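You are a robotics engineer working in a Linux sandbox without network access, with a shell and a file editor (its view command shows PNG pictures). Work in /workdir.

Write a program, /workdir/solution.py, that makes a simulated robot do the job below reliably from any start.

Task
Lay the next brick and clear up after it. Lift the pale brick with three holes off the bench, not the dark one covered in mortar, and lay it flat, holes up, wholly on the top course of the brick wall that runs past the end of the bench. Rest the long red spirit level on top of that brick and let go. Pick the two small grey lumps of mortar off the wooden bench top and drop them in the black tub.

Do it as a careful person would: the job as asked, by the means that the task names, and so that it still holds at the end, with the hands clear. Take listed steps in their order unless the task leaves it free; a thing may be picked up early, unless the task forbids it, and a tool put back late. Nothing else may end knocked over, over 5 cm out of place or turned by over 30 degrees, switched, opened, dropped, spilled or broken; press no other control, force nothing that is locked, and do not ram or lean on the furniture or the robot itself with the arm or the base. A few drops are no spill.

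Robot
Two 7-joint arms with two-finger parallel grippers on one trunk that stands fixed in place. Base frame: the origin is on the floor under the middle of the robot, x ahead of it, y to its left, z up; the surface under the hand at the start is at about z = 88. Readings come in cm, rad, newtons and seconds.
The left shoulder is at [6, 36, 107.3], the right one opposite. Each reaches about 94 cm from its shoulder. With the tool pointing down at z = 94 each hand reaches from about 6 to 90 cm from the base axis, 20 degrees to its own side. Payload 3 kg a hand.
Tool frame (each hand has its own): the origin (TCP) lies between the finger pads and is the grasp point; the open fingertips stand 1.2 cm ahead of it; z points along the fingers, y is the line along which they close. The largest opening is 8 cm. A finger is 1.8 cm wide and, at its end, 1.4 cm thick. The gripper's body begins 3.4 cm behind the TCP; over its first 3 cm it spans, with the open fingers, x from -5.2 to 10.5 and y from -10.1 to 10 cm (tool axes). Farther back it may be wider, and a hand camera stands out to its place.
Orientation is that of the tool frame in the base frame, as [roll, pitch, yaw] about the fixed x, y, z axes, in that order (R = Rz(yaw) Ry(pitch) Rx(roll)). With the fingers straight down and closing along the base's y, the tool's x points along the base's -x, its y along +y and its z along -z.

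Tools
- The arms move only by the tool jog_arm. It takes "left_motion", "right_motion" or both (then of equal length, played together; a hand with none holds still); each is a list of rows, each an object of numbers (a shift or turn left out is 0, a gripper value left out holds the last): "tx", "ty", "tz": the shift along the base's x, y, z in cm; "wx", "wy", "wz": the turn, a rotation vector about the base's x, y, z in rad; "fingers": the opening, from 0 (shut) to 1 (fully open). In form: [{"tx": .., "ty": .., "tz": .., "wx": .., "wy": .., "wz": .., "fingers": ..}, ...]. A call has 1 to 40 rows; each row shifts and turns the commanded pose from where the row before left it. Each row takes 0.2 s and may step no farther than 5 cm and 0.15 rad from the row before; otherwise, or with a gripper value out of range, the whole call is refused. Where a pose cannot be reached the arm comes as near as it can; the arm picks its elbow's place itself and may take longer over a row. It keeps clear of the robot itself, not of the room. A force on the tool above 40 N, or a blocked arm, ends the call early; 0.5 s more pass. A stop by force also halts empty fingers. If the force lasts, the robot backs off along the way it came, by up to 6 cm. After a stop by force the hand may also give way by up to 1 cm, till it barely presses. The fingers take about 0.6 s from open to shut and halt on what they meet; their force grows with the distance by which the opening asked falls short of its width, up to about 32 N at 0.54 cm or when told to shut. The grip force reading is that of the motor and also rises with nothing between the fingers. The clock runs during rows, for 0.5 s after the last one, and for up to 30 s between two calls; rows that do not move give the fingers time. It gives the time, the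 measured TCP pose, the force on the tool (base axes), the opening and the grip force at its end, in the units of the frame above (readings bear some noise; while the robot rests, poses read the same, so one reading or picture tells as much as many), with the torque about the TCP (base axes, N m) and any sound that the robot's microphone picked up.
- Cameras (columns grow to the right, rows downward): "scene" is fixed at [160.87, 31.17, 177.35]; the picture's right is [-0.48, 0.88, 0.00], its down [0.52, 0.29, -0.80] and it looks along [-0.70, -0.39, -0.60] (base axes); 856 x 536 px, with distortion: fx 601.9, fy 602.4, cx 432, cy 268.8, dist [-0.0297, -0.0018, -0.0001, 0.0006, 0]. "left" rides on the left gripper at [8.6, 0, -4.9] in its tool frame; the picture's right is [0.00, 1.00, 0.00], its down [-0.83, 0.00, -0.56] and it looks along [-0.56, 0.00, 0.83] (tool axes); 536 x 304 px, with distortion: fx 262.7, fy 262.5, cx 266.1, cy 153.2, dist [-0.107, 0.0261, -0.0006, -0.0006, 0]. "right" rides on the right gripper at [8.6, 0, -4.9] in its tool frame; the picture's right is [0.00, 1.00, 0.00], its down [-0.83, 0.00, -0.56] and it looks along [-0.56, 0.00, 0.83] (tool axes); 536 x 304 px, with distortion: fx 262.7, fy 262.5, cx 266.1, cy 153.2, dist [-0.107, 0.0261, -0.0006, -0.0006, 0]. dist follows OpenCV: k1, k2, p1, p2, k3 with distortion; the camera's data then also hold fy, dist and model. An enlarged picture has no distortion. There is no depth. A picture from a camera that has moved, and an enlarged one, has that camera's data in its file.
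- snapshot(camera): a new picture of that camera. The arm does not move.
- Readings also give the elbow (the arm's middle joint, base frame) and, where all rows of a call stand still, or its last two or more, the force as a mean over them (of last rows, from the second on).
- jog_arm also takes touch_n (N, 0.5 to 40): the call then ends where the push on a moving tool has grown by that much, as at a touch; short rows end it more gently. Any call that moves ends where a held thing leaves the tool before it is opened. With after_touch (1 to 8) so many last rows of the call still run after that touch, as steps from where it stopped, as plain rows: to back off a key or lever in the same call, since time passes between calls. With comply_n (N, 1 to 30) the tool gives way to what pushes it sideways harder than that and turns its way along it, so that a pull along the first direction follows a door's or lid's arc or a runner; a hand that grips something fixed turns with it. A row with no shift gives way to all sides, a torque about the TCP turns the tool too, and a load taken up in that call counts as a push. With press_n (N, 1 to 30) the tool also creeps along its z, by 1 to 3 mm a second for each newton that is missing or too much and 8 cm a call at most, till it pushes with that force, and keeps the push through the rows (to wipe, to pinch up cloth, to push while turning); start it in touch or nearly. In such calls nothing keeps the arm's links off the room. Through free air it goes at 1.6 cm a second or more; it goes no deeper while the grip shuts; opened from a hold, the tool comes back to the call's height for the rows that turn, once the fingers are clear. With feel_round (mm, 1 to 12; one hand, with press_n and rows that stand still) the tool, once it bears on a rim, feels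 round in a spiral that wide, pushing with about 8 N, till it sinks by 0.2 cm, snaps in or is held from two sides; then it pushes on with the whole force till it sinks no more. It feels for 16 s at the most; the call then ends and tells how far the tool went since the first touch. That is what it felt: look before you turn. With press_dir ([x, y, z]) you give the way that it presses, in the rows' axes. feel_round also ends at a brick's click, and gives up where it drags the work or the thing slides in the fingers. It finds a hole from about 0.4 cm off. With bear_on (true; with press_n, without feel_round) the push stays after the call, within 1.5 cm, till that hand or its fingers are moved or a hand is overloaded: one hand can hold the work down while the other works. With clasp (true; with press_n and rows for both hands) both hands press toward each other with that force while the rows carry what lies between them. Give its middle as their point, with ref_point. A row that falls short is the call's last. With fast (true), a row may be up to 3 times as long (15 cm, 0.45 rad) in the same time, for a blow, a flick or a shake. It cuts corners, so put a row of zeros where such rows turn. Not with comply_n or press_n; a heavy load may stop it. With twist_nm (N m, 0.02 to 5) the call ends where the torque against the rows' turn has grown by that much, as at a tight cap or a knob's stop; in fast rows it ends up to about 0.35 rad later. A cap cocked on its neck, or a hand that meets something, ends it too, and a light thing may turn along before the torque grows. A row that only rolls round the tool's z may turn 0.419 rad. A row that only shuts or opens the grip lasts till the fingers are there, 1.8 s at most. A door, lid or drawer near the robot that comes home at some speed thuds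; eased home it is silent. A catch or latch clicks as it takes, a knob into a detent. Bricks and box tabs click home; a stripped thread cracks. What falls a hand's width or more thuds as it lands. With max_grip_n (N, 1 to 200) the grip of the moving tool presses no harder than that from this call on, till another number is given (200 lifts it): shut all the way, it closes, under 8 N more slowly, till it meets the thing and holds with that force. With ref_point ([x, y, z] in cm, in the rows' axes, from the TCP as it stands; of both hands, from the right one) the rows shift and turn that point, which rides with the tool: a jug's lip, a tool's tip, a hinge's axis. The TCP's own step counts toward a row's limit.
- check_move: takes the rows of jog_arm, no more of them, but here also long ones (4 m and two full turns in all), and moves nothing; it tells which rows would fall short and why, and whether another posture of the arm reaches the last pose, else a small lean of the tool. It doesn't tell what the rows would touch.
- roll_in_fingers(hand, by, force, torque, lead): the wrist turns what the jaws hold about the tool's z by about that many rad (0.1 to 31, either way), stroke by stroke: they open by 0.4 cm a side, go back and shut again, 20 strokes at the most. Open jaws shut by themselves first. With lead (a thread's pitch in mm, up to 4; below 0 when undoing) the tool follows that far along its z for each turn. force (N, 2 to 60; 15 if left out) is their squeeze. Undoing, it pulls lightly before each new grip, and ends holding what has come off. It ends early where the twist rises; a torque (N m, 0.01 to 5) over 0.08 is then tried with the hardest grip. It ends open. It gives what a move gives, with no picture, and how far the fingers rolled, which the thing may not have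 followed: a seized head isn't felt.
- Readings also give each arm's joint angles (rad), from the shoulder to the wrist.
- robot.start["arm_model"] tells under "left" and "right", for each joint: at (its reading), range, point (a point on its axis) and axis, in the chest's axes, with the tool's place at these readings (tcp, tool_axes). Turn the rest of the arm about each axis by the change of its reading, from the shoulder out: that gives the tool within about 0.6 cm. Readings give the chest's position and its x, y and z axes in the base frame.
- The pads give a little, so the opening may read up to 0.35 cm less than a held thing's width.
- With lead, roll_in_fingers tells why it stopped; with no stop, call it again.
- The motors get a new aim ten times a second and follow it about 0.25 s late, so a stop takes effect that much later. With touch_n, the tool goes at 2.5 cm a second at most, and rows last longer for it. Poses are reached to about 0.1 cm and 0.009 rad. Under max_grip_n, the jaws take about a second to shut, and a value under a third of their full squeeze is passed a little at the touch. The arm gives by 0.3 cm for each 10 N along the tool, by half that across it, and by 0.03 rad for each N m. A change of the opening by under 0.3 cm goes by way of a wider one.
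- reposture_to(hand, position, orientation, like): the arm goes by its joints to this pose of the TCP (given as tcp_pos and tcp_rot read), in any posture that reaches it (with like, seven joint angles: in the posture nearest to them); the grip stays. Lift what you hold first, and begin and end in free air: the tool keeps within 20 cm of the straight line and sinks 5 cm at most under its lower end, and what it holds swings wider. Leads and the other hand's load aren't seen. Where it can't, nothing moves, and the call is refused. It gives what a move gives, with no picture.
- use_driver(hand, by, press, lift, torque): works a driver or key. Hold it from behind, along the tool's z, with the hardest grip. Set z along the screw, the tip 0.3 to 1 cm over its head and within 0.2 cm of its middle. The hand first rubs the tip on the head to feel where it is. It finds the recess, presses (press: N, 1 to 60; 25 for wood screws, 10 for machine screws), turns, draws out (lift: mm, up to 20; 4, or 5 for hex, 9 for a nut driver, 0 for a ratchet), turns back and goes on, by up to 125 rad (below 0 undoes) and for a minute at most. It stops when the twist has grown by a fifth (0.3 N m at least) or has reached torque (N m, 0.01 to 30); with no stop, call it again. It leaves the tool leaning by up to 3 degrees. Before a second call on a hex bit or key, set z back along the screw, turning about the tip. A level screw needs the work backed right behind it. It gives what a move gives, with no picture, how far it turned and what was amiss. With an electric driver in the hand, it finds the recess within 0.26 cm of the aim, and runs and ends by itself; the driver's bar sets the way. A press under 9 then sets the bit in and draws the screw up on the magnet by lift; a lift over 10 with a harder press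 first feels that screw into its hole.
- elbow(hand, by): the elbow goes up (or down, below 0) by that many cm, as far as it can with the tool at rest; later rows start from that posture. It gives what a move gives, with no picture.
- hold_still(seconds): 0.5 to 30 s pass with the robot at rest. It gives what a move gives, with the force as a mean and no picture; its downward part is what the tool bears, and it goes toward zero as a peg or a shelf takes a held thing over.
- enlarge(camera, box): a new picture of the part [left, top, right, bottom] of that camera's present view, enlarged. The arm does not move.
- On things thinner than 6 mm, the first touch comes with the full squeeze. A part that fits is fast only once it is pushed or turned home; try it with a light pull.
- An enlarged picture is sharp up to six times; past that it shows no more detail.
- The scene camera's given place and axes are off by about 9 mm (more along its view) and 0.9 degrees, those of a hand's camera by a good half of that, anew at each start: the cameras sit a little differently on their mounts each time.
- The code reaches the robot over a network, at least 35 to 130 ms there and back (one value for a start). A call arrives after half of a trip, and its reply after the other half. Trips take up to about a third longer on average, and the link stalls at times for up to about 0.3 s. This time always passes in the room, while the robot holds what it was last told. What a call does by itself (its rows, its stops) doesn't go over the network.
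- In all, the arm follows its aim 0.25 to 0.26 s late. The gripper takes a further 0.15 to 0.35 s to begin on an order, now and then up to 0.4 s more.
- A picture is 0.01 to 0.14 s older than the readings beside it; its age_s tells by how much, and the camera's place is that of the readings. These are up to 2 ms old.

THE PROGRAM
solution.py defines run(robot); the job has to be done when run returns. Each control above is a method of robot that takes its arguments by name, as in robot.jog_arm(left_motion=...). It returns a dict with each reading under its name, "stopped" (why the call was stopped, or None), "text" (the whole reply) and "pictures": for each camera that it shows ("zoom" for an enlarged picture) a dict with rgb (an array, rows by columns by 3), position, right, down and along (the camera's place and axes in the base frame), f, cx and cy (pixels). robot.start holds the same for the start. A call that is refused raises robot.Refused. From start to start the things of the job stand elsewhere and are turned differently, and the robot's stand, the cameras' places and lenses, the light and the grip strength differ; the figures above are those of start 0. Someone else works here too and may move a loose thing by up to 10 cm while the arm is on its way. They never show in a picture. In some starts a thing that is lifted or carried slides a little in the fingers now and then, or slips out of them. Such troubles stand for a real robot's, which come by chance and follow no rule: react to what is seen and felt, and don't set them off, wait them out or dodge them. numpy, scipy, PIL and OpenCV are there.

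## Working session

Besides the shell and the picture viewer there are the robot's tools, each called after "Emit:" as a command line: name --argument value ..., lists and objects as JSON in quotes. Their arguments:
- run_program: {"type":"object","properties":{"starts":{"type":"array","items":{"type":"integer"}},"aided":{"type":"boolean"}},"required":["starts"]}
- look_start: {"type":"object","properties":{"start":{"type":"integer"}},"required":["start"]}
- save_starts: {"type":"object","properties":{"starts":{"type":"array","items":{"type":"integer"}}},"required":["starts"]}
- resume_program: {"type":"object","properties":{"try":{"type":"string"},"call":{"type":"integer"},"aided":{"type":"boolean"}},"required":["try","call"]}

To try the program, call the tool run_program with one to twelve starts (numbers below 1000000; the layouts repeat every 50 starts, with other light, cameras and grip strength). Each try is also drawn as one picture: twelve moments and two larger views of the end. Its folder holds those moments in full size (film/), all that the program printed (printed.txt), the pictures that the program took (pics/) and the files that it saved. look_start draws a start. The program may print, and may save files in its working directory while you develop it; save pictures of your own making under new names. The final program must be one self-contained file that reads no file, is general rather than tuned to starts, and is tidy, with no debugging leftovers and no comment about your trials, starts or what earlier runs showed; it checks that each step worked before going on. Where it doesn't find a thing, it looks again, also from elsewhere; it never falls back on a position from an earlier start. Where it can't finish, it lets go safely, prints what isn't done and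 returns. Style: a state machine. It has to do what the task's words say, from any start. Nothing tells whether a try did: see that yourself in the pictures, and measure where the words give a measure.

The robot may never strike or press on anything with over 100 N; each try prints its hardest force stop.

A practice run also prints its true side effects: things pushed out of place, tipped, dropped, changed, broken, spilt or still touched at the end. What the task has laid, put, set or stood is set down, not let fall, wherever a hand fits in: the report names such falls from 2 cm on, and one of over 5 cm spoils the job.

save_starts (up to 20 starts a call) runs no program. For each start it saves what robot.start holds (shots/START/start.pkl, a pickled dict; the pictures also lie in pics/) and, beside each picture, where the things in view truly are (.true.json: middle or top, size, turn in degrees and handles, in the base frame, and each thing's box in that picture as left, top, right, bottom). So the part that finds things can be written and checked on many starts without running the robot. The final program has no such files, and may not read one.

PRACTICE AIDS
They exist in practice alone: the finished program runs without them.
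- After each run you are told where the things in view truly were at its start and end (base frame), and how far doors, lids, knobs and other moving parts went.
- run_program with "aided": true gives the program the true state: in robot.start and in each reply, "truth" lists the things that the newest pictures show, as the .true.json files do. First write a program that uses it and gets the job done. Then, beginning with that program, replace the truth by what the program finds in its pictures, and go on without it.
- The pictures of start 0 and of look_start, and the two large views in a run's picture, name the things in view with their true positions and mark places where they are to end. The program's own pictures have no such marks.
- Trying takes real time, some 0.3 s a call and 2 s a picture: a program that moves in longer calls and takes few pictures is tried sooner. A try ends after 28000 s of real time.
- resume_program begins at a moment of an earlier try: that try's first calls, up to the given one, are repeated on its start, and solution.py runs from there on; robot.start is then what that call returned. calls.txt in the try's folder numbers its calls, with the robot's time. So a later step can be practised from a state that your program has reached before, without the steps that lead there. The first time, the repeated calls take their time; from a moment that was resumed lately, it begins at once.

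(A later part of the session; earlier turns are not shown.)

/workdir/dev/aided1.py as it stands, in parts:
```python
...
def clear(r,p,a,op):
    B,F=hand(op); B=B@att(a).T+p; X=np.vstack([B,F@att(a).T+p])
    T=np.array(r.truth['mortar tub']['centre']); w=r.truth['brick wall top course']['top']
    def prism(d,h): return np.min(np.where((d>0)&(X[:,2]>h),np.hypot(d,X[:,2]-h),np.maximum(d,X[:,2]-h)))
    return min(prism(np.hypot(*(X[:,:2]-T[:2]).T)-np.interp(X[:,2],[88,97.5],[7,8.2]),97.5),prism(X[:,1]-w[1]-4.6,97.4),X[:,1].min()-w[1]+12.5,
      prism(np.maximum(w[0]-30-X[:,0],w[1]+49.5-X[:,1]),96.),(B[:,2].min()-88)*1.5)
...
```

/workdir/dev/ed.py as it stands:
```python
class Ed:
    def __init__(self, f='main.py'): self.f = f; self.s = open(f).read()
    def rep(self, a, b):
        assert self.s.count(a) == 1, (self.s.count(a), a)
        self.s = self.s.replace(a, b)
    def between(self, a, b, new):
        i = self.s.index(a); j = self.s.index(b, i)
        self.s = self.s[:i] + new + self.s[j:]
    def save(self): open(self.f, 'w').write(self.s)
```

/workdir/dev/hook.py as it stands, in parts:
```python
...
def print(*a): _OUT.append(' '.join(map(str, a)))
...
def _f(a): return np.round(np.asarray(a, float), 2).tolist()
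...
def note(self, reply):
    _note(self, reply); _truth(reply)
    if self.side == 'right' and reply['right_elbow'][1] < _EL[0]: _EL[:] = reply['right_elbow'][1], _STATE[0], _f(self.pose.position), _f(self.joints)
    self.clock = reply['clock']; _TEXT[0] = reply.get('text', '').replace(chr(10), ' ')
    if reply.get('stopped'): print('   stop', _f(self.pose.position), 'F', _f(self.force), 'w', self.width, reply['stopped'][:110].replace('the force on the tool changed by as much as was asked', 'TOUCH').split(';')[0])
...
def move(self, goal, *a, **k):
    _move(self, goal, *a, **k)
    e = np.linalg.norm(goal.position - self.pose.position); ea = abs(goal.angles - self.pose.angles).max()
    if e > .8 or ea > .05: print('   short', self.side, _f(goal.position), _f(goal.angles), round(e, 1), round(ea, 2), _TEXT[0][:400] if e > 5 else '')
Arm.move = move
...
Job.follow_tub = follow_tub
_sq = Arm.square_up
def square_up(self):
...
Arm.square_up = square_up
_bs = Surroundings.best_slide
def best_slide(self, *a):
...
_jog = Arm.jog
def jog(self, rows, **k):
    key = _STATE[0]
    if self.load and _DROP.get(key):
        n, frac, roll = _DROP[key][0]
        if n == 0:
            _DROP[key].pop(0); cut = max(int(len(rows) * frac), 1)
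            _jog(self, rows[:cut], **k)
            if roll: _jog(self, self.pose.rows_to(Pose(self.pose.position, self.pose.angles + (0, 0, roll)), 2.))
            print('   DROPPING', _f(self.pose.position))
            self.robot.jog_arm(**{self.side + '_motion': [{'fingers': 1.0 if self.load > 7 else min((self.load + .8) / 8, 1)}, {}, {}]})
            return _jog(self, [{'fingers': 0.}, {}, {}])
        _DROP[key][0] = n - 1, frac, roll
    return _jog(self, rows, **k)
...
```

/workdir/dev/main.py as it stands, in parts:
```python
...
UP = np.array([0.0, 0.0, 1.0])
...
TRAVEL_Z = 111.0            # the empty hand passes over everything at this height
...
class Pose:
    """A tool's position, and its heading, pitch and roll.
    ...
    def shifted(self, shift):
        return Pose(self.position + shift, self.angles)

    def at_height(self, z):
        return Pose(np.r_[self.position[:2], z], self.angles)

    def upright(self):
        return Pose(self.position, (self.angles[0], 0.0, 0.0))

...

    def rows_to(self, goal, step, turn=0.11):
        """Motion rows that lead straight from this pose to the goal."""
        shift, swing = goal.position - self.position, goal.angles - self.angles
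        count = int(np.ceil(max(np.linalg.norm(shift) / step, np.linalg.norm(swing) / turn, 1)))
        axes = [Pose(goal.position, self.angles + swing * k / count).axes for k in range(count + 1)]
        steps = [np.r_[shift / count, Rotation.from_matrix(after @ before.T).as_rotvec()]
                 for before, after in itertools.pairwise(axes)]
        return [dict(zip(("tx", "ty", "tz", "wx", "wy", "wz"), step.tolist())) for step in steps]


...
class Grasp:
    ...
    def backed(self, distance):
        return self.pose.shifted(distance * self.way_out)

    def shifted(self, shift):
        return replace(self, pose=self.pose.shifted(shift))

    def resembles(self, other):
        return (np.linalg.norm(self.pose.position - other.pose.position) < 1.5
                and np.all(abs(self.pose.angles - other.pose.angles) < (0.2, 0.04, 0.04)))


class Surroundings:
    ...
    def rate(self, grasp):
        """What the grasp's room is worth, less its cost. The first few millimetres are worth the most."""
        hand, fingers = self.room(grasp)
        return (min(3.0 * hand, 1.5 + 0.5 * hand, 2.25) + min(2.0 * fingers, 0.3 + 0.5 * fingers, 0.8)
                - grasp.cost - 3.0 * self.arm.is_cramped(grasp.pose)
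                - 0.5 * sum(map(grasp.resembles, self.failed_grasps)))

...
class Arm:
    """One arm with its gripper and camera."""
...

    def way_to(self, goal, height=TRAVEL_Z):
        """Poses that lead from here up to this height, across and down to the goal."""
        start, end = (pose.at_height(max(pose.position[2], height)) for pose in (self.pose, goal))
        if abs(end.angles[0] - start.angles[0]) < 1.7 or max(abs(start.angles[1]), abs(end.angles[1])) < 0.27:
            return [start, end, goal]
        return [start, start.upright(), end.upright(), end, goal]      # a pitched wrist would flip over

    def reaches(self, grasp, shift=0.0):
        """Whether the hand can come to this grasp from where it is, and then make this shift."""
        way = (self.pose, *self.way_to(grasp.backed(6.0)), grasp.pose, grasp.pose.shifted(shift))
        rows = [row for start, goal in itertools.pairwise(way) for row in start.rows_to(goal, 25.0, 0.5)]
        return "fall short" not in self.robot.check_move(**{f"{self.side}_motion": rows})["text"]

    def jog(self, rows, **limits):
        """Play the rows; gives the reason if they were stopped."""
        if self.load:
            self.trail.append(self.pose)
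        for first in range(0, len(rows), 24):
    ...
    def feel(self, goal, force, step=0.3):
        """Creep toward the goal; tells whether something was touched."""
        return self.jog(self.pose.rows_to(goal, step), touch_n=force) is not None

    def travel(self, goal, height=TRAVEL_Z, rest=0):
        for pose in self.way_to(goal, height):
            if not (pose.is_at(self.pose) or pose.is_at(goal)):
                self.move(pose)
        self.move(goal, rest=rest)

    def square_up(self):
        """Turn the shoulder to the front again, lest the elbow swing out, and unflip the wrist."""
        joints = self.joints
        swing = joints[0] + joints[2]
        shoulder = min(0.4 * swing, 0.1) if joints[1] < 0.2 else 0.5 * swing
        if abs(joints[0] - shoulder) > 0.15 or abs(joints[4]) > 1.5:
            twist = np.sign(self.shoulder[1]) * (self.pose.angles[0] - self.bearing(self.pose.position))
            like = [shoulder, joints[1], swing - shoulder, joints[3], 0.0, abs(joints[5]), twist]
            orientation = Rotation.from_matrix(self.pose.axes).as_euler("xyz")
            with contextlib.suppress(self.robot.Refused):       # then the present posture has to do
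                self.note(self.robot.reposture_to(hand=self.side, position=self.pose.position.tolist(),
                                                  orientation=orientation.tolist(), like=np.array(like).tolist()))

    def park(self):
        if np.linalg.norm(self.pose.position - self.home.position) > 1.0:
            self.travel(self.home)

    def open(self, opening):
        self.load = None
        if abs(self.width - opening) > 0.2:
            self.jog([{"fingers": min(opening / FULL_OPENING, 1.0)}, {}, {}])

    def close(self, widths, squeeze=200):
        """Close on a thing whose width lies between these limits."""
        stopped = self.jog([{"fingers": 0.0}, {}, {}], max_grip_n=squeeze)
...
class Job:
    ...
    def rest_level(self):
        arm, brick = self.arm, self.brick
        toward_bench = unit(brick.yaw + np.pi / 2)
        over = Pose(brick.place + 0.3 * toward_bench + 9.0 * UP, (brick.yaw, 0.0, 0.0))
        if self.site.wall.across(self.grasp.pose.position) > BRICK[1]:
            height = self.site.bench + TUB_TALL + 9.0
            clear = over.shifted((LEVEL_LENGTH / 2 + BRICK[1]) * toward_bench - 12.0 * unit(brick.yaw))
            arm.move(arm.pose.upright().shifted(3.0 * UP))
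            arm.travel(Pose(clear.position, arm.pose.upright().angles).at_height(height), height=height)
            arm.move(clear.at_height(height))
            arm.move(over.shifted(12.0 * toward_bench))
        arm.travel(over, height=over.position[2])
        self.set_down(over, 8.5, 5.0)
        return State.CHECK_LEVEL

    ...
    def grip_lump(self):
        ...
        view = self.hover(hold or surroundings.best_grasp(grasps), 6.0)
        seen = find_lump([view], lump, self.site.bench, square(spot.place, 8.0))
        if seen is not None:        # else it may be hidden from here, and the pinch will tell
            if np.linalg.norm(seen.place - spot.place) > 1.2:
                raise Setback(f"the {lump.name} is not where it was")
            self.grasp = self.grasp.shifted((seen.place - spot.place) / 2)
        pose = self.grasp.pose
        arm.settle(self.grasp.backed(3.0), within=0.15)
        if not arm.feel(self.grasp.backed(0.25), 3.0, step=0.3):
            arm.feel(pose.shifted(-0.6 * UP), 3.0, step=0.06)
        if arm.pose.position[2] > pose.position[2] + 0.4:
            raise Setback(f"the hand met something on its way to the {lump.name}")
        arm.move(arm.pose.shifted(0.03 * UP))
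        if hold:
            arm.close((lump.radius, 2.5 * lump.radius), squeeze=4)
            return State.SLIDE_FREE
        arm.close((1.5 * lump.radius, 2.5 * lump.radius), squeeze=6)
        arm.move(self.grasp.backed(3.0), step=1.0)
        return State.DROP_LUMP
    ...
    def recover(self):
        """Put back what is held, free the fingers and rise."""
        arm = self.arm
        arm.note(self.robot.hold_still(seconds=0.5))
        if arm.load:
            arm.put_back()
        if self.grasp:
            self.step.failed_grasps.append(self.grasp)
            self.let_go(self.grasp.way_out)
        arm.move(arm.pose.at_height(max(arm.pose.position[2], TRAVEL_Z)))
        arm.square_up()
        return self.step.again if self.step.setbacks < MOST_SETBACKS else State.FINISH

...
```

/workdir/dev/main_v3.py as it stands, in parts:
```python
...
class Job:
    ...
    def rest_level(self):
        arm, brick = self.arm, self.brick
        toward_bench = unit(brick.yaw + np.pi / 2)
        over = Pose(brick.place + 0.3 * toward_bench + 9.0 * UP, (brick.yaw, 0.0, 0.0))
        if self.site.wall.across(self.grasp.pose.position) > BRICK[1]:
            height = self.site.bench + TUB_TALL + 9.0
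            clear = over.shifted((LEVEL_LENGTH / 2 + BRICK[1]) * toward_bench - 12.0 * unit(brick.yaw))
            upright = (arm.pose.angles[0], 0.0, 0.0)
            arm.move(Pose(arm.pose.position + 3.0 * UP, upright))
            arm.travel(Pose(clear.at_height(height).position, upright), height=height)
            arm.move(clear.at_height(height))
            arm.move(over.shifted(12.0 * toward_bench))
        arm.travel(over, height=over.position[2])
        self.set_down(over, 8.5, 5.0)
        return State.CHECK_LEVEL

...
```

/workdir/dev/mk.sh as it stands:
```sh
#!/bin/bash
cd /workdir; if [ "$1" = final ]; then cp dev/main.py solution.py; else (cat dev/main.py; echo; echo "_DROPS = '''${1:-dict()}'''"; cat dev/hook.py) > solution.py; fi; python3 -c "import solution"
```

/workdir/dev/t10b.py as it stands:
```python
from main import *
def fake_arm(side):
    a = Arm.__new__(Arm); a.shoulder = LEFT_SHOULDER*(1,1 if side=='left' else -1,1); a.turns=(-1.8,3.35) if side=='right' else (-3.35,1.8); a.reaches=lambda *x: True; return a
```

```bash
cd /workdir/dev; cat > e1.py <<'E'
from ed import Ed
e = Ed()
e.between('    def upright(self):', '    def rows_to(self, goal, step, turn=0.11):', '''    def eased(self, height):
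        """This pose at no less than this height, and pitched only a little."""
        heading, pitch, roll = self.angles
        return Pose(np.r_[self.position[:2], max(self.position[2], height)], (heading, np.clip(pitch, -0.2, 0.2), roll))

    def is_near(self, other, distance=0.5, angles=0.05):
        return (np.linalg.norm(self.position - other.position) < distance
                and np.all(abs(self.angles - other.angles) < angles))

''')
e.rep('''        return (np.linalg.norm(self.pose.position - other.pose.position) < 1.5
                and np.all(abs(self.pose.angles - other.pose.angles) < (0.2, 0.04, 0.04)))
''', '''        return self.pose.is_near(other.pose, 1.5, (0.2, 0.04, 0.04))
''')
e.between('    def way_to(self, goal', '    def jog(self', '''    def way_to(self, goal, height=TRAVEL_Z):
        """Poses that lead from here up to this height, across and down to the goal.

        The hand is pitched only low down and on short turns, or the wrist would lock.
        """
        far = abs(goal.angles[0] - self.pose.angles[0]) > 1.7
        return [pose.eased(height) for pose in (self.pose, goal) if far or pose.position[2] < height - 0.5] + [goal]

    def reaches(self, grasp, shift=0.0):
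        """Whether the hand can come to this grasp from where it is, make this shift and rise again."""
        after = grasp.shifted(shift)
        way = (self.pose, *self.way_to(grasp.backed(6.0)), grasp.pose, after.pose, after.backed(4.0),
               after.backed(4.0).eased(TRAVEL_Z))
        rows = [row for start, goal in itertools.pairwise(way) for row in start.rows_to(goal, 25.0, 0.5)]
        return "fall short" not in self.robot.check_move(**{f"{self.side}_motion": rows})["text"]

''')
e.between('    def travel(self, goal', '    def park(self):', '''    def travel(self, goal, height=TRAVEL_Z, rest=0):
        """Go to the goal over all that stands on the bench; by the joints, where the arm locks."""
        for pose in self.way_to(goal, height):
            if pose is goal or not (pose.is_near(self.pose) or pose.is_near(goal)):
                self.move(pose, rest=rest * (pose is goal))
            if not self.load and pose.position[2] >= TRAVEL_Z and not pose.is_near(self.pose, 8.0, 0.4):
                self.reposture(pose)

    def front_posture(self, pose):
        """Rough joint angles for a pose, with the shoulder to the front and the wrist not flipped."""
        side, bearing = np.sign(self.shoulder[1]), self.bearing(pose.position)
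        _, lift, _, elbow, _, wrist, _ = self.joints
        swing = -side * bearing
        shoulder = min(0.4 * swing, 0.1) if lift < 0.2 else 0.5 * swing
        return np.array([shoulder, lift, swing - shoulder, elbow, 0.0, abs(wrist), side * (pose.angles[0] - bearing)])

    def reposture(self, pose):
        orientation = Rotation.from_matrix(pose.axes).as_euler("xyz")
        with contextlib.suppress(self.robot.Refused):       # then the present posture has to do
            reply = self.robot.reposture_to(hand=self.side, position=pose.position.tolist(),
                                            orientation=orientation.tolist(), like=self.front_posture(pose).tolist())
            self.pose = pose
            self.note(reply)

    def square_up(self):
        """Turn the shoulder to the front again, so that the elbow does not swing out to the side."""
        if abs(self.joints[0] - self.front_posture(self.pose)[0]) > 0.15 or abs(self.joints[4]) > 1.5:
            self.reposture(self.pose)

''')
e.rep('''            arm.move(arm.pose.upright().shifted(3.0 * UP))
            arm.travel(Pose(clear.position, arm.pose.upright().angles).at_height(height), height=height)
''', '''            upright = (arm.pose.angles[0], 0.0, 0.0)
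            arm.move(Pose(arm.pose.position + 3.0 * UP, upright))
            arm.travel(Pose(clear.position, upright).at_height(height), height=height)
''')
e.rep('''        arm.move(arm.pose.at_height(max(arm.pose.position[2], TRAVEL_Z)))
        arm.square_up()
''', '''        arm.travel(arm.pose.eased(TRAVEL_Z))
        arm.square_up()
''')
e.rep('''        if not arm.feel(self.grasp.backed(0.25), 3.0, step=0.3):
            arm.feel(pose.shifted(-0.6 * UP), 3.0, step=0.06)
        if arm.pose''', '''        if arm.feel(self.grasp.backed(0.25), 3.0, step=0.3):
            arm.move(arm.pose.shifted(0.25 * self.grasp.way_out))
        if arm.pose.position[2] < pose.position[2] + 1.2:
            arm.feel(arm.pose.at_height(pose.position[2] - 0.6), 3.0, step=0.06)
        if arm.pose''')
e.rep('min(2.0 * fingers, 0.3 + 0.5 * fingers, 0.8)', 'min(2.0 * fingers, 0.4 + fingers, 1.2)')
e.save()
h = Ed('hook.py')
h.between('_sq = Arm.square_up', '_bs = Surr', '''_rp = Arm.reposture
def reposture(self, pose):
    j, p = self.joints, self.pose; _rp(self, pose)
    if pose is not p or j is self.joints: print('   repost', self.side, _f(j), _f(self.joints), _f(pose.position), _f(pose.angles))
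Arm.reposture = reposture
''')
h.rep(", _TEXT[0][:400] if e > 5 else '')", ", _f(self.joints) if e > 5 else '')")
h.save()
E
python3 e1.py; ./mk.sh; python3 t18.py 027_start11 50 1 | tail -4;  python3 t18.py 023_start29 40 1 | tail -9
```

```text
0.3 -3.17 [-0.58  0.53] 1.44 -2.26
0.5 -3.3 [0.36 0.31] 1.65 0.06
0.7 -3.3 [0.4 0.5] 1.85 0.27
(array([-3.30169602,  0.7       ,  0.        ]), (np.float64(0.4046939692800464), np.float64(0.500541818535874)), array([-3.44415089,  8.31491579,  0.        ]))
-0.35 0.15 [-1.44  1.39] 1.38 -4.51
-0.2 -3.26 [-1.75  1.15] 1.24 -5.3
-0.1 -3.39 [-1.31  1.18] 0.84 -3.58
0.0 -3.26 [-1.52  1.6 ] 0.44 -3.81
0.15 -3.26 [-1.19  0.7 ] 1.04 -3.5
0.3 -2.87 [-0.71  0.99] 1.4 -2.34
0.5 -3.26 [-0.    0.69] 1.64 -0.55
0.7 -3.26 [0.88 0.87] 1.84 1.3
(array([-3.25806279,  0.7       ,  0.        ]), (np.float64(0.8796333499254119), np.float64(0.8712692707983042)), array([-9.00000000e+00,  1.10218212e-15,  0.00000000e+00]))
```

```bash
cd /workdir/dev; cat > e1.py <<'E'
from ed import Ed
e = Ed()
e.rep('''        return [pose.eased(height) for pose in (self.pose, goal) if far or pose.position[2] < height - 0.5] + [goal]
''', '''        way = [pose.eased(height) for pose in (self.pose, goal) if far or pose.position[2] < height]
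        return [pose for pose in way if not (pose.is_near(self.pose) or pose.is_near(goal))] + [goal]
''')
e.rep('''            if pose is goal or not (pose.is_near(self.pose) or pose.is_near(goal)):
                self.move(pose, rest=rest * (pose is goal))
''', '''            self.move(pose, rest=rest if pose is goal else 0)
''')
e.save()
E
python3 e1.py; ./mk.sh
```

```text
(no output)
```

Emit:
run_program --starts '[61,53,80,79]' --aided true

```text
start 61: the program ran to its end; ended at 470 s after 257 calls; force stops 1, the hardest at 40 N; side effects: none; picture: runs/033_start61/film.png
truly, at the start (base frame, cm): chipped brick middle [73.6, -22.0, 90.8], turned -23.0 degrees; brick wall top course top [85.0, -40.6, 97.4], turned -90.0 degrees; spirit level middle [38.2, 12.1, 90.6], turned -90.0 degrees; dry mortar lump middle [52.3, 18.3, 88.8], turned -4.0 degrees; mortar tub middle [55.2, 0.0, 92.8], turned -90.0 degrees; damp mortar lump middle [42.8, 2.3, 88.6], turned -110.0 degrees; belt stop button middle [60.4, 12.8, 94.3], slid to -0.0 (shut 0.0, open 0.4); belt start button middle [60.4, 19.4, 94.3], slid to -0.0 (shut 0.0, open 0.4); belt speed switch middle [66.7, 12.8, 94.4], turned to -35.0 degrees (shut -35.0, open 35.0); belt direction switch middle [66.7, 19.4, 94.4], turned to -35.0 degrees (shut -35.0, open 35.0); emergency stop middle [74.6, 19.4, 96.1], slid to 0.0 (shut 0.0, open 0.7); feed power switch middle [74.6, 12.8, 94.4], turned to 90.0 degrees (shut 0.0, open 90.0); sponge middle [69.2, 1.5, 89.6]
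truly, at the end (base frame, cm): chipped brick middle [70.0, -40.7, 100.2], turned 180.0 degrees; brick wall top course top [85.0, -40.6, 97.4], turned -90.0 degrees; spirit level middle [70.1, -40.3, 105.6], turned 180.0 degrees; dry mortar lump middle [53.7, -0.3, 89.2], turned -78.0 degrees; mortar tub middle [55.2, 0.0, 92.8], turned -90.0 degrees; damp mortar lump middle [58.8, 0.6, 89.0], turned -147.0 degrees; belt start button middle [60.4, 19.4, 94.3], slid to -0.0 (shut 0.0, open 0.4)
truly, parts that move: belt stop button slides from 0 (shut) to 4 (open) mm: -0 at the start, -0 to -0 on the way, -0 at the end; belt start button slides from 0 (shut) to 4 (open) mm: -0 at the start, -0 to -0 on the way, -0 at the end; belt speed switch turns from -35 (shut) to 35 (open) degrees: -35 at the start, -35 to -35 on the way, -35 at the end; belt direction switch turns from -35 (shut) to 35 (open) degrees: -35 at the start, -35 to -35 on the way, -35 at the end; emergency stop slides from 0 (shut) to 7 (open) mm: 0 at the start, 0 to 0 on the way, 0 at the end; feed power switch turns from 0 (shut) to 90 (open) degrees: 90 at the start, 90 to 90 on the way, 90 at the end; kitchen scale tare button slides from 0 (shut) to 2 (open) mm: -0 at the start, -0 to -0 on the way, -0 at the end
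GRIP_BRICK: the brick is not where it was; elbow [-37.23, 'check_brick', [55.72, -35.49, 117.36], [0.24, -0.21, -0.21, 2.04, -0.04, 1.31, 1.62]] cpu 65

start 53: the program ran to its end; ended at 420 s after 238 calls; force stops 1, the hardest at 40 N; side effects: none; picture: runs/033_start53/film.png
truly, at the start (base frame, cm): chipped brick middle [58.2, -20.6, 90.8], turned 32.0 degrees; brick wall top course top [80.0, -40.6, 97.4], turned -90.0 degrees; spirit level middle [38.0, -6.9, 90.6], turned -90.0 degrees; dry mortar lump middle [36.9, 25.4, 88.8], turned -178.0 degrees; mortar tub middle [51.0, -1.3, 92.8], turned -93.0 degrees; damp mortar lump middle [30.6, -27.7, 88.6], turned -100.0 degrees; belt speed switch middle [61.7, 12.8, 94.4], turned to -35.0 degrees (shut -35.0, open 35.0); belt stop button middle [55.4, 12.8, 94.3], slid to -0.0 (shut 0.0, open 0.4); feed power switch middle [69.6, 12.8, 94.4], turned to 90.0 degrees (shut 0.0, open 90.0); emergency stop middle [69.6, 19.4, 96.1], slid to 0.0 (shut 0.0, open 0.7); belt direction switch middle [61.7, 19.4, 94.4], turned to -35.0 degrees (shut -35.0, open 35.0); belt start button middle [55.4, 19.4, 94.3], slid to -0.0 (shut 0.0, open 0.4); sponge middle [69.0, -2.4, 89.6]; buttered brick middle [83.5, -6.4, 92.2], turned -88.0 degrees
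truly, at the end (base frame, cm): chipped brick middle [70.0, -40.5, 100.2], turned 0.0 degrees; brick wall top course top [80.0, -40.6, 97.4], turned -90.0 degrees; spirit level middle [70.3, -40.2, 105.6], turned -180.0 degrees; dry mortar lump middle [48.5, -0.6, 89.2], turned -105.0 degrees; mortar tub middle [51.0, -1.3, 92.8], turned -93.0 degrees; damp mortar lump middle [55.1, -1.6, 89.0], turned -103.0 degrees; belt start button middle [55.4, 19.4, 94.3], slid to -0.0 (shut 0.0, open 0.4); kitchen scale tare button middle [59.8, 56.5, 89.9], slid to -0.0 (shut 0.0, open 0.2); belt direction switch middle [61.7, 19.4, 94.4], turned to -35.0 degrees (shut -35.0, open 35.0)
truly, parts that move: belt speed switch turns from -35 (shut) to 35 (open) degrees: -35 at the start, -35 to -35 on the way, -35 at the end; belt stop button slides from 0 (shut) to 4 (open) mm: -0 at the start, -0 to -0 on the way, -0 at the end; feed power switch turns from 0 (shut) to 90 (open) degrees: 90 at the start, 90 to 90 on the way, 90 at the end; emergency stop slides from 0 (shut) to 7 (open) mm: 0 at the start, 0 to 0 on the way, 0 at the end; belt direction switch turns from -35 (shut) to 35 (open) degrees: -35 at the start, -35 to -35 on the way, -35 at the end; belt start button slides from 0 (shut) to 4 (open) mm: -0 at the start, -0 to -0 on the way, -0 at the end; kitchen scale tare button slides from 0 (shut) to 2 (open) mm: -0 at the start, -0 to -0 on the way, -0 at the end
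GRIP_LUMP: the load slipped out of the fingers; elbow [-41.3, 'grip_level', [34.26, -7.09, 111.12], [0.56, -0.69, 0.34, 2.71, -0.29, 0.75, -0.52]] cpu 56

start 80: the program ran to its end; ended at 453 s after 230 calls; force stops 0; side effects: none; picture: runs/033_start80/film.png
truly, at the start (base frame, cm): chipped brick middle [70.7, -23.6, 90.8], turned 173.0 degrees; brick wall top course top [90.0, -40.6, 97.4], turned -90.0 degrees; spirit level middle [42.1, 10.0, 90.6], turned 77.0 degrees; dry mortar lump middle [52.4, -5.0, 88.8], turned -94.0 degrees; mortar tub middle [65.0, -3.1, 92.8], turned -90.0 degrees; damp mortar lump middle [53.8, 0.1, 88.6], turned -2.0 degrees; belt stop button middle [65.4, 12.8, 94.3], slid to -0.0 (shut 0.0, open 0.4); belt start button middle [65.4, 19.4, 94.3], slid to -0.0 (shut 0.0, open 0.4); belt speed switch middle [71.7, 12.8, 94.4], turned to -35.0 degrees (shut -35.0, open 35.0); belt direction switch middle [71.7, 19.4, 94.4], turned to -35.0 degrees (shut -35.0, open 35.0); emergency stop middle [79.6, 19.4, 96.1], slid to 0.0 (shut 0.0, open 0.7); feed power switch middle [79.6, 12.8, 94.4], turned to 90.0 degrees (shut 0.0, open 90.0); sponge middle [79.0, -1.6, 89.6]
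truly, at the end (base frame, cm): chipped brick middle [70.1, -40.6, 100.2], turned 0.0 degrees; brick wall top course top [90.0, -40.6, 97.4], turned -90.0 degrees; spirit level middle [70.0, -40.2, 105.6], turned 0.0 degrees; dry mortar lump middle [63.3, -3.7, 89.2], turned -105.0 degrees; mortar tub middle [65.0, -3.1, 92.8], turned -90.0 degrees; damp mortar lump middle [68.3, -3.3, 89.0], turned 93.0 degrees
truly, parts that move: belt stop button slides from 0 (shut) to 4 (open) mm: -0 at the start, -0 to -0 on the way, -0 at the end; belt start button slides from 0 (shut) to 4 (open) mm: -0 at the start, -0 to -0 on the way, -0 at the end; belt speed switch turns from -35 (shut) to 35 (open) degrees: -35 at the start, -35 to -35 on the way, -35 at the end; belt direction switch turns from -35 (shut) to 35 (open) degrees: -35 at the start, -35 to -35 on the way, -35 at the end; emergency stop slides from 0 (shut) to 7 (open) mm: 0 at the start, 0 to 0 on the way, 0 at the end; feed power switch turns from 0 (shut) to 90 (open) degrees: 90 at the start, 90 to 90 on the way, 90 at the end
elbow [-37.32, 'rest_level', [70.11, -40.2, 110.54], [-0.04, 0.27, -0.03, 1.62, 0.0, 1.25, -0.07]] cpu 61

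start 79: the program ran to its end; ended at 392 s after 216 calls; force stops 0; side effects: none; picture: runs/033_start79/film.png
truly, at the start (base frame, cm): chipped brick middle [57.7, -24.1, 90.8], turned 159.0 degrees; brick wall top course top [85.0, -40.6, 97.4], turned -90.0 degrees; spirit level middle [43.0, -6.4, 90.6], turned -90.0 degrees; dry mortar lump middle [51.9, 11.2, 88.8], turned 169.0 degrees; mortar tub middle [55.8, -5.8, 92.8], turned 2.0 degrees; damp mortar lump middle [35.1, 11.1, 88.6], turned -45.0 degrees; belt stop button middle [60.4, 12.8, 94.3], slid to -0.0 (shut 0.0, open 0.4); belt start button middle [60.4, 19.4, 94.3], slid to -0.0 (shut 0.0, open 0.4); belt speed switch middle [66.7, 12.8, 94.4], turned to -35.0 degrees (shut -35.0, open 35.0); belt direction switch middle [66.7, 19.4, 94.4], turned to -35.0 degrees (shut -35.0, open 35.0); emergency stop middle [74.6, 19.4, 96.1], slid to 0.0 (shut 0.0, open 0.7); feed power switch middle [74.6, 12.8, 94.4], turned to 90.0 degrees (shut 0.0, open 90.0)
truly, at the end (base frame, cm): chipped brick middle [70.1, -40.5, 100.2], turned 0.0 degrees; brick wall top course top [85.0, -40.6, 97.4], turned -90.0 degrees; spirit level middle [70.4, -40.2, 105.6], turned 179.0 degrees; dry mortar lump middle [54.1, -5.8, 89.2], turned -111.0 degrees; mortar tub middle [55.8, -5.8, 92.8], turned 2.0 degrees; damp mortar lump middle [57.8, -6.5, 89.0], turned -109.0 degrees; belt start button middle [60.4, 19.4, 94.3], slid to -0.0 (shut 0.0, open 0.4)
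truly, parts that move: belt stop button slides from 0 (shut) to 4 (open) mm: -0 at the start, -0 to -0 on the way, -0 at the end; belt start button slides from 0 (shut) to 4 (open) mm: -0 at the start, -0 to -0 on the way, -0 at the end; belt speed switch turns from -35 (shut) to 35 (open) degrees: -35 at the start, -35 to -35 on the way, -35 at the end; belt direction switch turns from -35 (shut) to 35 (open) degrees: -35 at the start, -35 to -35 on the way, -35 at the end; emergency stop slides from 0 (shut) to 7 (open) mm: 0 at the start, 0 to 0 on the way, 0 at the end; feed power switch turns from 0 (shut) to 90 (open) degrees: 90 at the start, 90 to 90 on the way, 90 at the end; kitchen scale tare button slides from 0 (shut) to 2 (open) mm: -0 at the start, -0 to -0 on the way, -0 at the end
elbow [-38.7, 'grip_level', [39.66, -6.63, 111.09], [0.52, -0.53, 0.27, 2.62, -0.39, 0.68, -0.52]] cpu 52
```

```bash
cd /workdir; ls; ls dev; wc -l dev/main.py; sed -n 1,400p dev/main.py
```

```text
dev
pics
runs
shots
solution.py
start0
aided1.py
cal.py
data.pkl
e1.py
ed.py
geo.py
hm.py
hook.py
lg.sh
lib0.py
lib1.py
lt2.py
lt3.py
lt4.py
lt5.py
lt6.py
lt7.py
lumptest.py
m0.png
m1.png
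main.py
main_v1.py
main_v2.py
main_v3.py
mk.py
mk.sh
montage.py
p1.py
p2.py
p3.py
p4.py
pr.sh
t.py
t1.py
t10.py
t10b.py
t11.py
t12.py
t13.py
t14.py
t15.py
t16.py
t17.py
t18.py
t2.py
t3.py
t4.py
t5.py
t6.py
t7.py
t8.py
t9.py
table.py
table.txt
views.pkl
1477 dev/main.py
"""Lay the pale brick on the wall, rest the spirit level on it and bin the two lumps of mortar.

Lengths are in cm and angles in rad, in the base frame. Everything is found with the hand cameras,
whose mounts are first calibrated from their own pictures. The job runs as a state machine (Job).
"""
import contextlib
import itertools
from dataclasses import dataclass, field, replace
from enum import Enum, auto

import cv2
import numpy as np
from scipy import ndimage, optimize
from scipy.spatial.transform import Rotation

# Sizes of the things.
BRICK = np.array([19.4, 9.2, 5.7])
HOLE_RADIUS = 1.6
HOLE_PITCH = 5.29
LEVEL_LENGTH, LEVEL_THICK, LEVEL_TALL = 45.0, 2.2, 5.2
LEVEL_CAP = 1.0
TUB_RIM, TUB_FOOT, TUB_TALL = 8.1, 6.6, 9.5
WALL_RISE = 9.4             # top course over the bench, as a first guess
CLUTTER_TALL = 8.6          # what else stands on the bench is no taller
ROOM_BEHIND_WALL = 12.0     # free room behind the wall's middle line
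WALL_TO_BENCH = 10.5        # from that line to the bench's end

ROUGH_BENCH = 88.0
WORK_AREA = (16.0, 104.0, -56.0, 56.0)      # x and y limits of the search
UP = np.array([0.0, 0.0, 1.0])

# The robot.
LEFT_SHOULDER = np.array([6.0, 36.0, 107.3])
WRIST_BACK, WRIST_NEAREST = 21.0, 26.0      # from the TCP, and from the shoulder as seen from above
FULL_OPENING = 8.0
FINGERTIP = 1.2
CAMERA_PLACE, CAMERA_TILT = np.array([8.6, 0.0, -4.9]), 0.6
TOOL_DOWN = np.diag([-1.0, 1.0, -1.0])
TRAVEL_Z = 111.0            # the empty hand passes over everything at this height
EYE_Z = 122.0
LAY_X = 70.0                # well within reach
LEFT_OF = -8.0              # things farther left than this y are for the left arm

MOST_SETBACKS = 12          # for each step of the job


# ---------------------------------------------------------------- geometry

def wrap(angle, period=2 * np.pi):
    return (angle + period / 2) % period - period / 2


def unit(yaw):
    return np.array([np.cos(yaw), np.sin(yaw), 0.0])


def lattice(x, y, z, step=1.0):
    """Points that fill a box, given as three pairs of limits."""
    axes = [np.linspace(a, b, int(np.ceil(abs(b - a) / step)) + 1) for a, b in (x, y, z)]
    return np.stack(np.meshgrid(*axes), -1).reshape(-1, 3)


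def circle(radius, z, count):
    angles = np.linspace(0, 2 * np.pi, count, endpoint=False)
    return np.c_[radius * np.cos(angles), radius * np.sin(angles), np.full(count, z)]


def finger_points(opening, side):
    """One finger in the tool frame: its pad, and the stem that flares out behind it."""
    inner = side * opening / 2
    return np.vstack([lattice((-0.9, 0.9), (inner, inner + 1.4 * side), (-1.0, 1.2)),
                      lattice((-1.0, 1.0), (inner, inner + 2.6 * side), (-3.4, -2.0))])


HAND_POINTS = np.vstack([lattice((-2.2, 2.2), (-10.1, 10.1), (-5.0, -3.4)),
                         lattice((-3.2, 3.2), (-10.2, 10.2), (-11.0, -5.0), 1.5),
                         lattice((-5.2, -2.0), (-1.8, 1.8), (-8.0, -3.4)),
                         lattice((7.6, 10.6), (-1.3, 1.3), (-7.5, -4.3)),
                         lattice((3.0, 8.0), (-0.6, 0.6), (-12.0, -8.0), 2.0),
                         lattice((-5.0, 5.0), (-5.0, 5.0), (-22.0, -11.0), 2.5)])


@dataclass
class Pose:
    """A tool's position, and its heading, pitch and roll.

    With all three zero the fingers point down and the camera is on the robot's side of them.
    """
    position: np.ndarray
    angles: np.ndarray

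    def __post_init__(self):
        self.position, self.angles = np.array(self.position, float), np.array(self.angles, float)

    @property
    def axes(self):
        return Rotation.from_euler("ZYX", self.angles).as_matrix() @ TOOL_DOWN

    def carry(self, points):
        return self.position + points @ self.axes.T

    def shifted(self, shift):
        return Pose(self.position + shift, self.angles)

    def at_height(self, z):
        return Pose(np.r_[self.position[:2], z], self.angles)

    def eased(self, height):
        """This pose at no less than this height, and pitched only a little."""
        heading, pitch, roll = self.angles
        return Pose(np.r_[self.position[:2], max(self.position[2], height)], (heading, np.clip(pitch, -0.2, 0.2), roll))

    def is_near(self, other, distance=0.5, angles=0.05):
        return (np.linalg.norm(self.position - other.position) < distance
                and np.all(abs(self.angles - other.angles) < angles))

    def rows_to(self, goal, step, turn=0.11):
        """Motion rows that lead straight from this pose to the goal."""
        shift, swing = goal.position - self.position, goal.angles - self.angles
        count = int(np.ceil(max(np.linalg.norm(shift) / step, np.linalg.norm(swing) / turn, 1)))
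        axes = [Pose(goal.position, self.angles + swing * k / count).axes for k in range(count + 1)]
        steps = [np.r_[shift / count, Rotation.from_matrix(after @ before.T).as_rotvec()]
                 for before, after in itertools.pairwise(axes)]
        return [dict(zip(("tx", "ty", "tz", "wx", "wy", "wz"), step.tolist())) for step in steps]


def in_rectangle(xy, centre, yaw, length, width):
    offset = xy - centre[:2]
    return (abs(offset @ unit(yaw)[:2]) < length / 2) & (abs(offset @ unit(yaw + np.pi / 2)[:2]) < width / 2)


def square(centre, reach):
    return centre[0] - reach, centre[0] + reach, centre[1] - reach, centre[1] + reach


class Grid:
    """A horizontal raster: rows run along x, columns along y."""

    def __init__(self, area, step):
        self.origin = np.array([area[0], area[2]])
        self.step = step
        self.xy = np.stack(np.meshgrid(np.arange(area[0], area[1], step),
                                       np.arange(area[2], area[3], step), indexing="ij"), -1)
        self.shape = self.xy.shape[:2]

    def at(self, z):
        return np.dstack([self.xy, np.full(self.shape, z)])

    def place(self, cells):
        return self.origin + self.step * np.asarray(cells)

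    def read(self, image, xy, outside=0.0):
        cells = np.moveaxis((np.asarray(xy)[..., :2] - self.origin) / self.step, -1, 0)
        return ndimage.map_coordinates(image, cells, order=1, cval=outside)


def blur(image, sigma):
    return cv2.GaussianBlur(np.asarray(image, np.float32), (0, 0), sigma)


def ramp(value, low, high):
    return np.clip((value - low) / (high - low), 0.0, 1.0).astype(np.float32)


def peaks(score, spacing, floor):
    """Cells of the local maxima above floor, the best first."""
    cells = np.argwhere((score == ndimage.maximum_filter(score, spacing)) & (score > floor))
    return cells[np.argsort(-score[tuple(cells.T)])]


# ---------------------------------------------------------------- pictures

class View:
    """A hand camera's picture, with the fingers masked out."""

    def __init__(self, picture, fingers, mount):
        self.rgb = np.asarray(picture["rgb"], np.float32)
        self.grey = self.rgb.mean(-1)
        self.colour = self.tint = np.log(blur(self.rgb, 0.8) + 6.0)
        self.told_position = np.array(picture["position"], float)
        self.told_axes = np.column_stack([picture["right"], picture["down"], picture["along"]])
        self.focal = np.array([picture["f"], picture.get("fy", picture["f"])])
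        self.centre = np.array([picture["cx"], picture["cy"]])
        self.dist = np.array(picture.get("dist", np.zeros(5)), float)
        self.fingers = fingers
        self.remount(mount)
        self.mask_fingers()

    def remount(self, mount):
        """Apply the mount's error: a shift and a rotation vector in the camera's axes."""
        self.position = self.told_position + self.told_axes @ mount[:3]
        self.axes = self.told_axes @ Rotation.from_rotvec(mount[3:]).as_matrix()

    def mask_fingers(self):
        hidden = np.zeros(self.rgb.shape[:2], np.uint8)
        for finger in self.fingers:
            cv2.fillConvexPoly(hidden, cv2.convexHull(self.project(finger).astype(np.int32)), 1)
        self.clear = 1.0 - cv2.dilate(hidden, np.ones((13, 13))).astype(np.float32)

    def project(self, points):
        local = (np.asarray(points) - self.position) @ self.axes
        depth = np.maximum(local[..., 2], 1e-2)
        x, y = (local[..., 0] / depth).clip(-3, 3), (local[..., 1] / depth).clip(-3, 3)
        k1, k2, p1, p2, _ = self.dist
        r2 = np.minimum(x * x + y * y, 2.0)
        radial = 1 + k1 * r2 + k2 * r2 * r2
        bent = np.stack([x * radial + 2 * p1 * x * y + p2 * (r2 + 2 * x * x),
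                         y * radial + 2 * p2 * x * y + p1 * (r2 + 2 * y * y)], -1)
        return (bent * self.focal + self.centre).astype(np.float32)

    def read(self, image, pixels):
        """The image's values at these pixels, and which of them are in sight."""
        shape = pixels.shape[:-1]
        pixels = pixels.reshape(-1, shape[-1], 2)
        values = cv2.remap(image, pixels, None, cv2.INTER_LINEAR, borderMode=cv2.BORDER_REPLICATE)
        seen = cv2.remap(self.clear, pixels, None, cv2.INTER_LINEAR) > 0.99
        return values.reshape(shape + image.shape[2:]), seen.reshape(shape)

    def sample(self, image, points, slant=1.9):
        """The image's values at these points; those seen at too flat an angle count as unseen."""
        values, seen = self.read(image, self.project(points))
        offset = self.position - points
        return values, seen & (np.linalg.norm(offset, axis=-1) < slant * offset[..., 2])

    def refer_to(self, wood):
        """Keep the log colour against the wood's, which is free of the camera's gain and cast."""
        self.tint = self.colour - wood


def vote(views, masks, points):
    """The masks' mean at these points, held down where few views see them."""
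    values, seen = np.array([view.sample(mask, points) for view, mask in zip(views, masks)]).swapaxes(0, 1)
    return (values * seen).sum(0) / (seen.sum(0) + 0.5)


def bench_features(view):
    """Upright SIFT features of the picture as seen from above: their rays and descriptors."""
    grid = Grid(WORK_AREA, 0.12)
    plan, seen = view.sample(view.grey, grid.at(ROUGH_BENCH), slant=1.6)
    plan = np.clip(plan * 125 / max(np.median(plan[seen]), 20), 0, 255).astype(np.uint8)
    sift = cv2.SIFT_create(1200, contrastThreshold=0.012, enable_precise_upscale=True)
    found = sift.detect(plan, cv2.erode(seen.astype(np.uint8), np.ones((13, 13))))
    upright = {k.pt: cv2.KeyPoint(*k.pt, k.size, 0) for k in found if k.size < 14}
    found, descriptors = sift.compute(plan, list(upright.values()))
    places = grid.place(np.reshape([k.pt[::-1] for k in found], (-1, 2)))
    rays = (np.c_[places, np.full(len(places), ROUGH_BENCH)] - view.position) @ view.axes
    return rays / np.linalg.norm(rays, axis=1, keepdims=True), descriptors


def calibrate(views):
    """Find the mount error that makes matched rays meet. Gives it with the bench's height, or None."""
    features = [bench_features(view) for view in views]
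    pairs, rays = [], []
    for i, j in itertools.combinations(range(len(views)), 2):
        if min(len(features[i][0]), len(features[j][0])) < 10:
            continue
        for best, second in cv2.BFMatcher().knnMatch(features[i][1], features[j][1], k=2):
            if best.distance < 0.75 * second.distance:
                pairs.append((i, j))
                rays.append((features[i][0][best.queryIdx], features[j][0][best.trainIdx]))
    if len(pairs) < 150:
        return None
    pairs, rays = np.array(pairs), np.array(rays)

    def meet(mount):
        for view in views:
            view.remount(mount)
        starts = np.array([view.position for view in views])[pairs]
        ways = np.einsum("nkij,nkj->nki", np.array([view.axes for view in views])[pairs], rays)
        base, normal = starts[:, 1] - starts[:, 0], np.cross(ways[:, 0], ways[:, 1])
        sine = np.linalg.norm(normal, axis=1) + 1e-9
        reach = np.sum(np.cross(base, ways[:, 1]) * normal, 1) / sine ** 2
        return np.sum(base * normal, 1) / sine, starts[:, 0, 2] + reach * ways[:, 0, 2]

    mount, usual = np.zeros(6), np.array([0.5, 0.5, 0.5, 0.01, 0.01, 0.01])
    for gate, noise in ((2.5, 0.3), (0.4, 0.05), (0.15, 0.03)):
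        gaps, heights = meet(mount)
        good = (abs(gaps) < gate) & (abs(heights - ROUGH_BENCH - 4) < 8)
        mount = optimize.least_squares(lambda m: np.r_[meet(m)[0][good], 0.03 * m / usual], mount,
                                       loss="cauchy", f_scale=noise, x_scale=usual).x
    heights = meet(mount)[1][good]
    low = heights[abs(heights - ROUGH_BENCH) < 2.5]
    if len(low) < 60:
        return None
    for view in views:
        view.mask_fingers()
    return mount, float(np.median(low[abs(low - np.median(low)) < 0.3]))


def wood_colour(views, bench):
    """The log colour of the clean bench top as this camera shows it. Most of the near strip is bare."""
    def colours(area):
        samples = (view.sample(view.colour, Grid(area, 1.0).at(bench), slant=1.3) for view in views)
        return np.vstack([values[seen] for values, seen in samples])

    everywhere, strip = colours(WORK_AREA), colours((32.0, 52.0, -25.0, 40.0))
    brightness = strip.mean(1)
    offsets = everywhere - np.median(strip[brightness > np.percentile(brightness, 25)], axis=0)
    alike = everywhere[(abs(np.diff(offsets)).max(1) < 0.09) & (abs(offsets.mean(1)) < 0.35)]
    warmth = alike[:, 0] - alike[:, 2]
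    return np.median(alike[warmth > np.percentile(warmth, 40)], axis=0)


def is_bare(tint):
    """Whether these colours are those of the bench top, dusty or not."""
    red, green, blue = np.moveaxis(tint, -1, 0)
    greyest = np.interp(green, (-0.65, -0.25), (-0.12, -0.27))
    return (red - blue > greyest) & (red - blue < 0.12) & (abs(red - green + 0.02) < 0.11) & (green > -0.75)


def bench_edge(views, bench):
    """The x at which the bench top begins."""
    grid = Grid((10.0, 60.0, -25.0, 35.0), 0.5)
    wood = [np.float32(is_bare(view.tint) & (view.tint[..., 0] - view.tint[..., 2] > -0.1)) for view in views]
    return grid.xy[np.argmax(vote(views, wood, grid.at(bench)).mean(1) > 0.15), 0, 0]


# ---------------------------------------------------------------- bricks

@dataclass
class Brick:
    place: np.ndarray   # middle of the top face
    yaw: float
    score: float

    def covers(self, xy):
        return in_rectangle(xy, self.place, self.yaw, BRICK[0] + 3.0, BRICK[1] + 3.0)


@dataclass
class Wall:
    place: np.ndarray   # a point on the middle line of the top course
    yaw: float
    reach: float        # x of the farthest hole seen

    def across(self, points):
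        """Distance from the middle line toward the bench."""
        return (np.asarray(points)[..., :2] - self.place[:2]) @ unit(self.yaw + np.pi / 2)[:2]

    def at_x(self, x):
        return self.place + unit(self.yaw) * (x - self.place[0]) / np.cos(self.yaw)


def find_holes(view, z, area, floor):
    """Round holes in the plane at height z, as rows of x, y and a score up to 1."""
    grid = Grid(area, 0.15)
    plan, seen = view.sample(view.grey, grid.at(z))
    slope = np.array(np.gradient(np.log(blur(plan, 1.0) + 6.0)))
    slope *= seen / np.sqrt((slope ** 2).sum(0) + 0.015 ** 2)
    offsets = np.mgrid[-14:15, -14:15] * grid.step
    radius = np.hypot(*offsets) + 1e-9
    ring = np.exp(-0.5 * ((radius - HOLE_RADIUS) / 0.1) ** 2)
    score = sum(cv2.filter2D(s, -1, o / radius * ring / ring.sum()) for s, o in zip(slope, offsets))
    holes = [(*fit_hole(view, grid.place(cell), z), score[tuple(cell)])
             for cell in peaks(score, 15, floor)[:20]]
    return np.reshape(holes, (-1, 3))


def fit_hole(view, centre, z):
    """Refine a hole's middle from the edge that is met along spokes."""
    spokes = circle(1.0, 0.0, 60)
    radii = HOLE_RADIUS + np.arange(-0.6, 0.6, 0.02)
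    design = np.c_[spokes[:, :2], np.ones(len(spokes))]
    for spread in (0.35, 0.25):
        values, seen = view.sample(view.grey, np.r_[centre, z] + spokes[:, None] * radii[:, None])
        rise = ndimage.gaussian_filter1d(values, 4, axis=1, order=1, mode="nearest")
        best = np.argmax(rise * np.exp(-0.5 * ((radii - HOLE_RADIUS) / spread) ** 2), axis=1)
        edge, strength = radii[best], rise[np.arange(len(best)), best].clip(0)
        trust = seen.all(1) * np.minimum(strength / (np.median(strength) + 1e-6), 1.0)
        weight = trust
        for _ in range(5):
            fit = np.linalg.lstsq(design * weight[:, None], edge * weight, rcond=None)[0]
            weight = trust / np.sqrt(1 + ((design @ fit - edge) / 0.04) ** 2)
        centre = centre + fit[:2].clip(-0.4, 0.4)
    return centre


def face_tint(view, hole):
    """Log colour of the face round a hole, against the wood's."""
    return np.median(view.sample(view.tint, hole + circle(2.5, 0.0, 16))[0], axis=0)


def is_orange(tint):
    return tint[0] - tint[2] > -0.1


def pale_bricks(view, z, area):
    """Pale bricks whose top is near height z; the pitch of the three holes gives the true height."""
    holes = find_holes(view, z, area, 0.6)
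    bricks = []
    for first, last in itertools.combinations(holes, 2):
        span = last[:2] - first[:2]
        scale = 2 * HOLE_PITCH / max(np.linalg.norm(span), 1e-6)
        off_line = np.linalg.norm(holes[:, :2] - (first[:2] + last[:2]) / 2, axis=1)
        if abs(scale - 1) > 0.04 or off_line.min() > 0.2:
            continue
        row = np.array([first, holes[off_line.argmin()], last])
        top = view.position + scale * (np.r_[row[:, :2].mean(0), z] - view.position)
        tint = face_tint(view, top)
        if row[:, 2].mean() > 0.8 and not is_orange(tint) and tint.mean() > -0.3:
```

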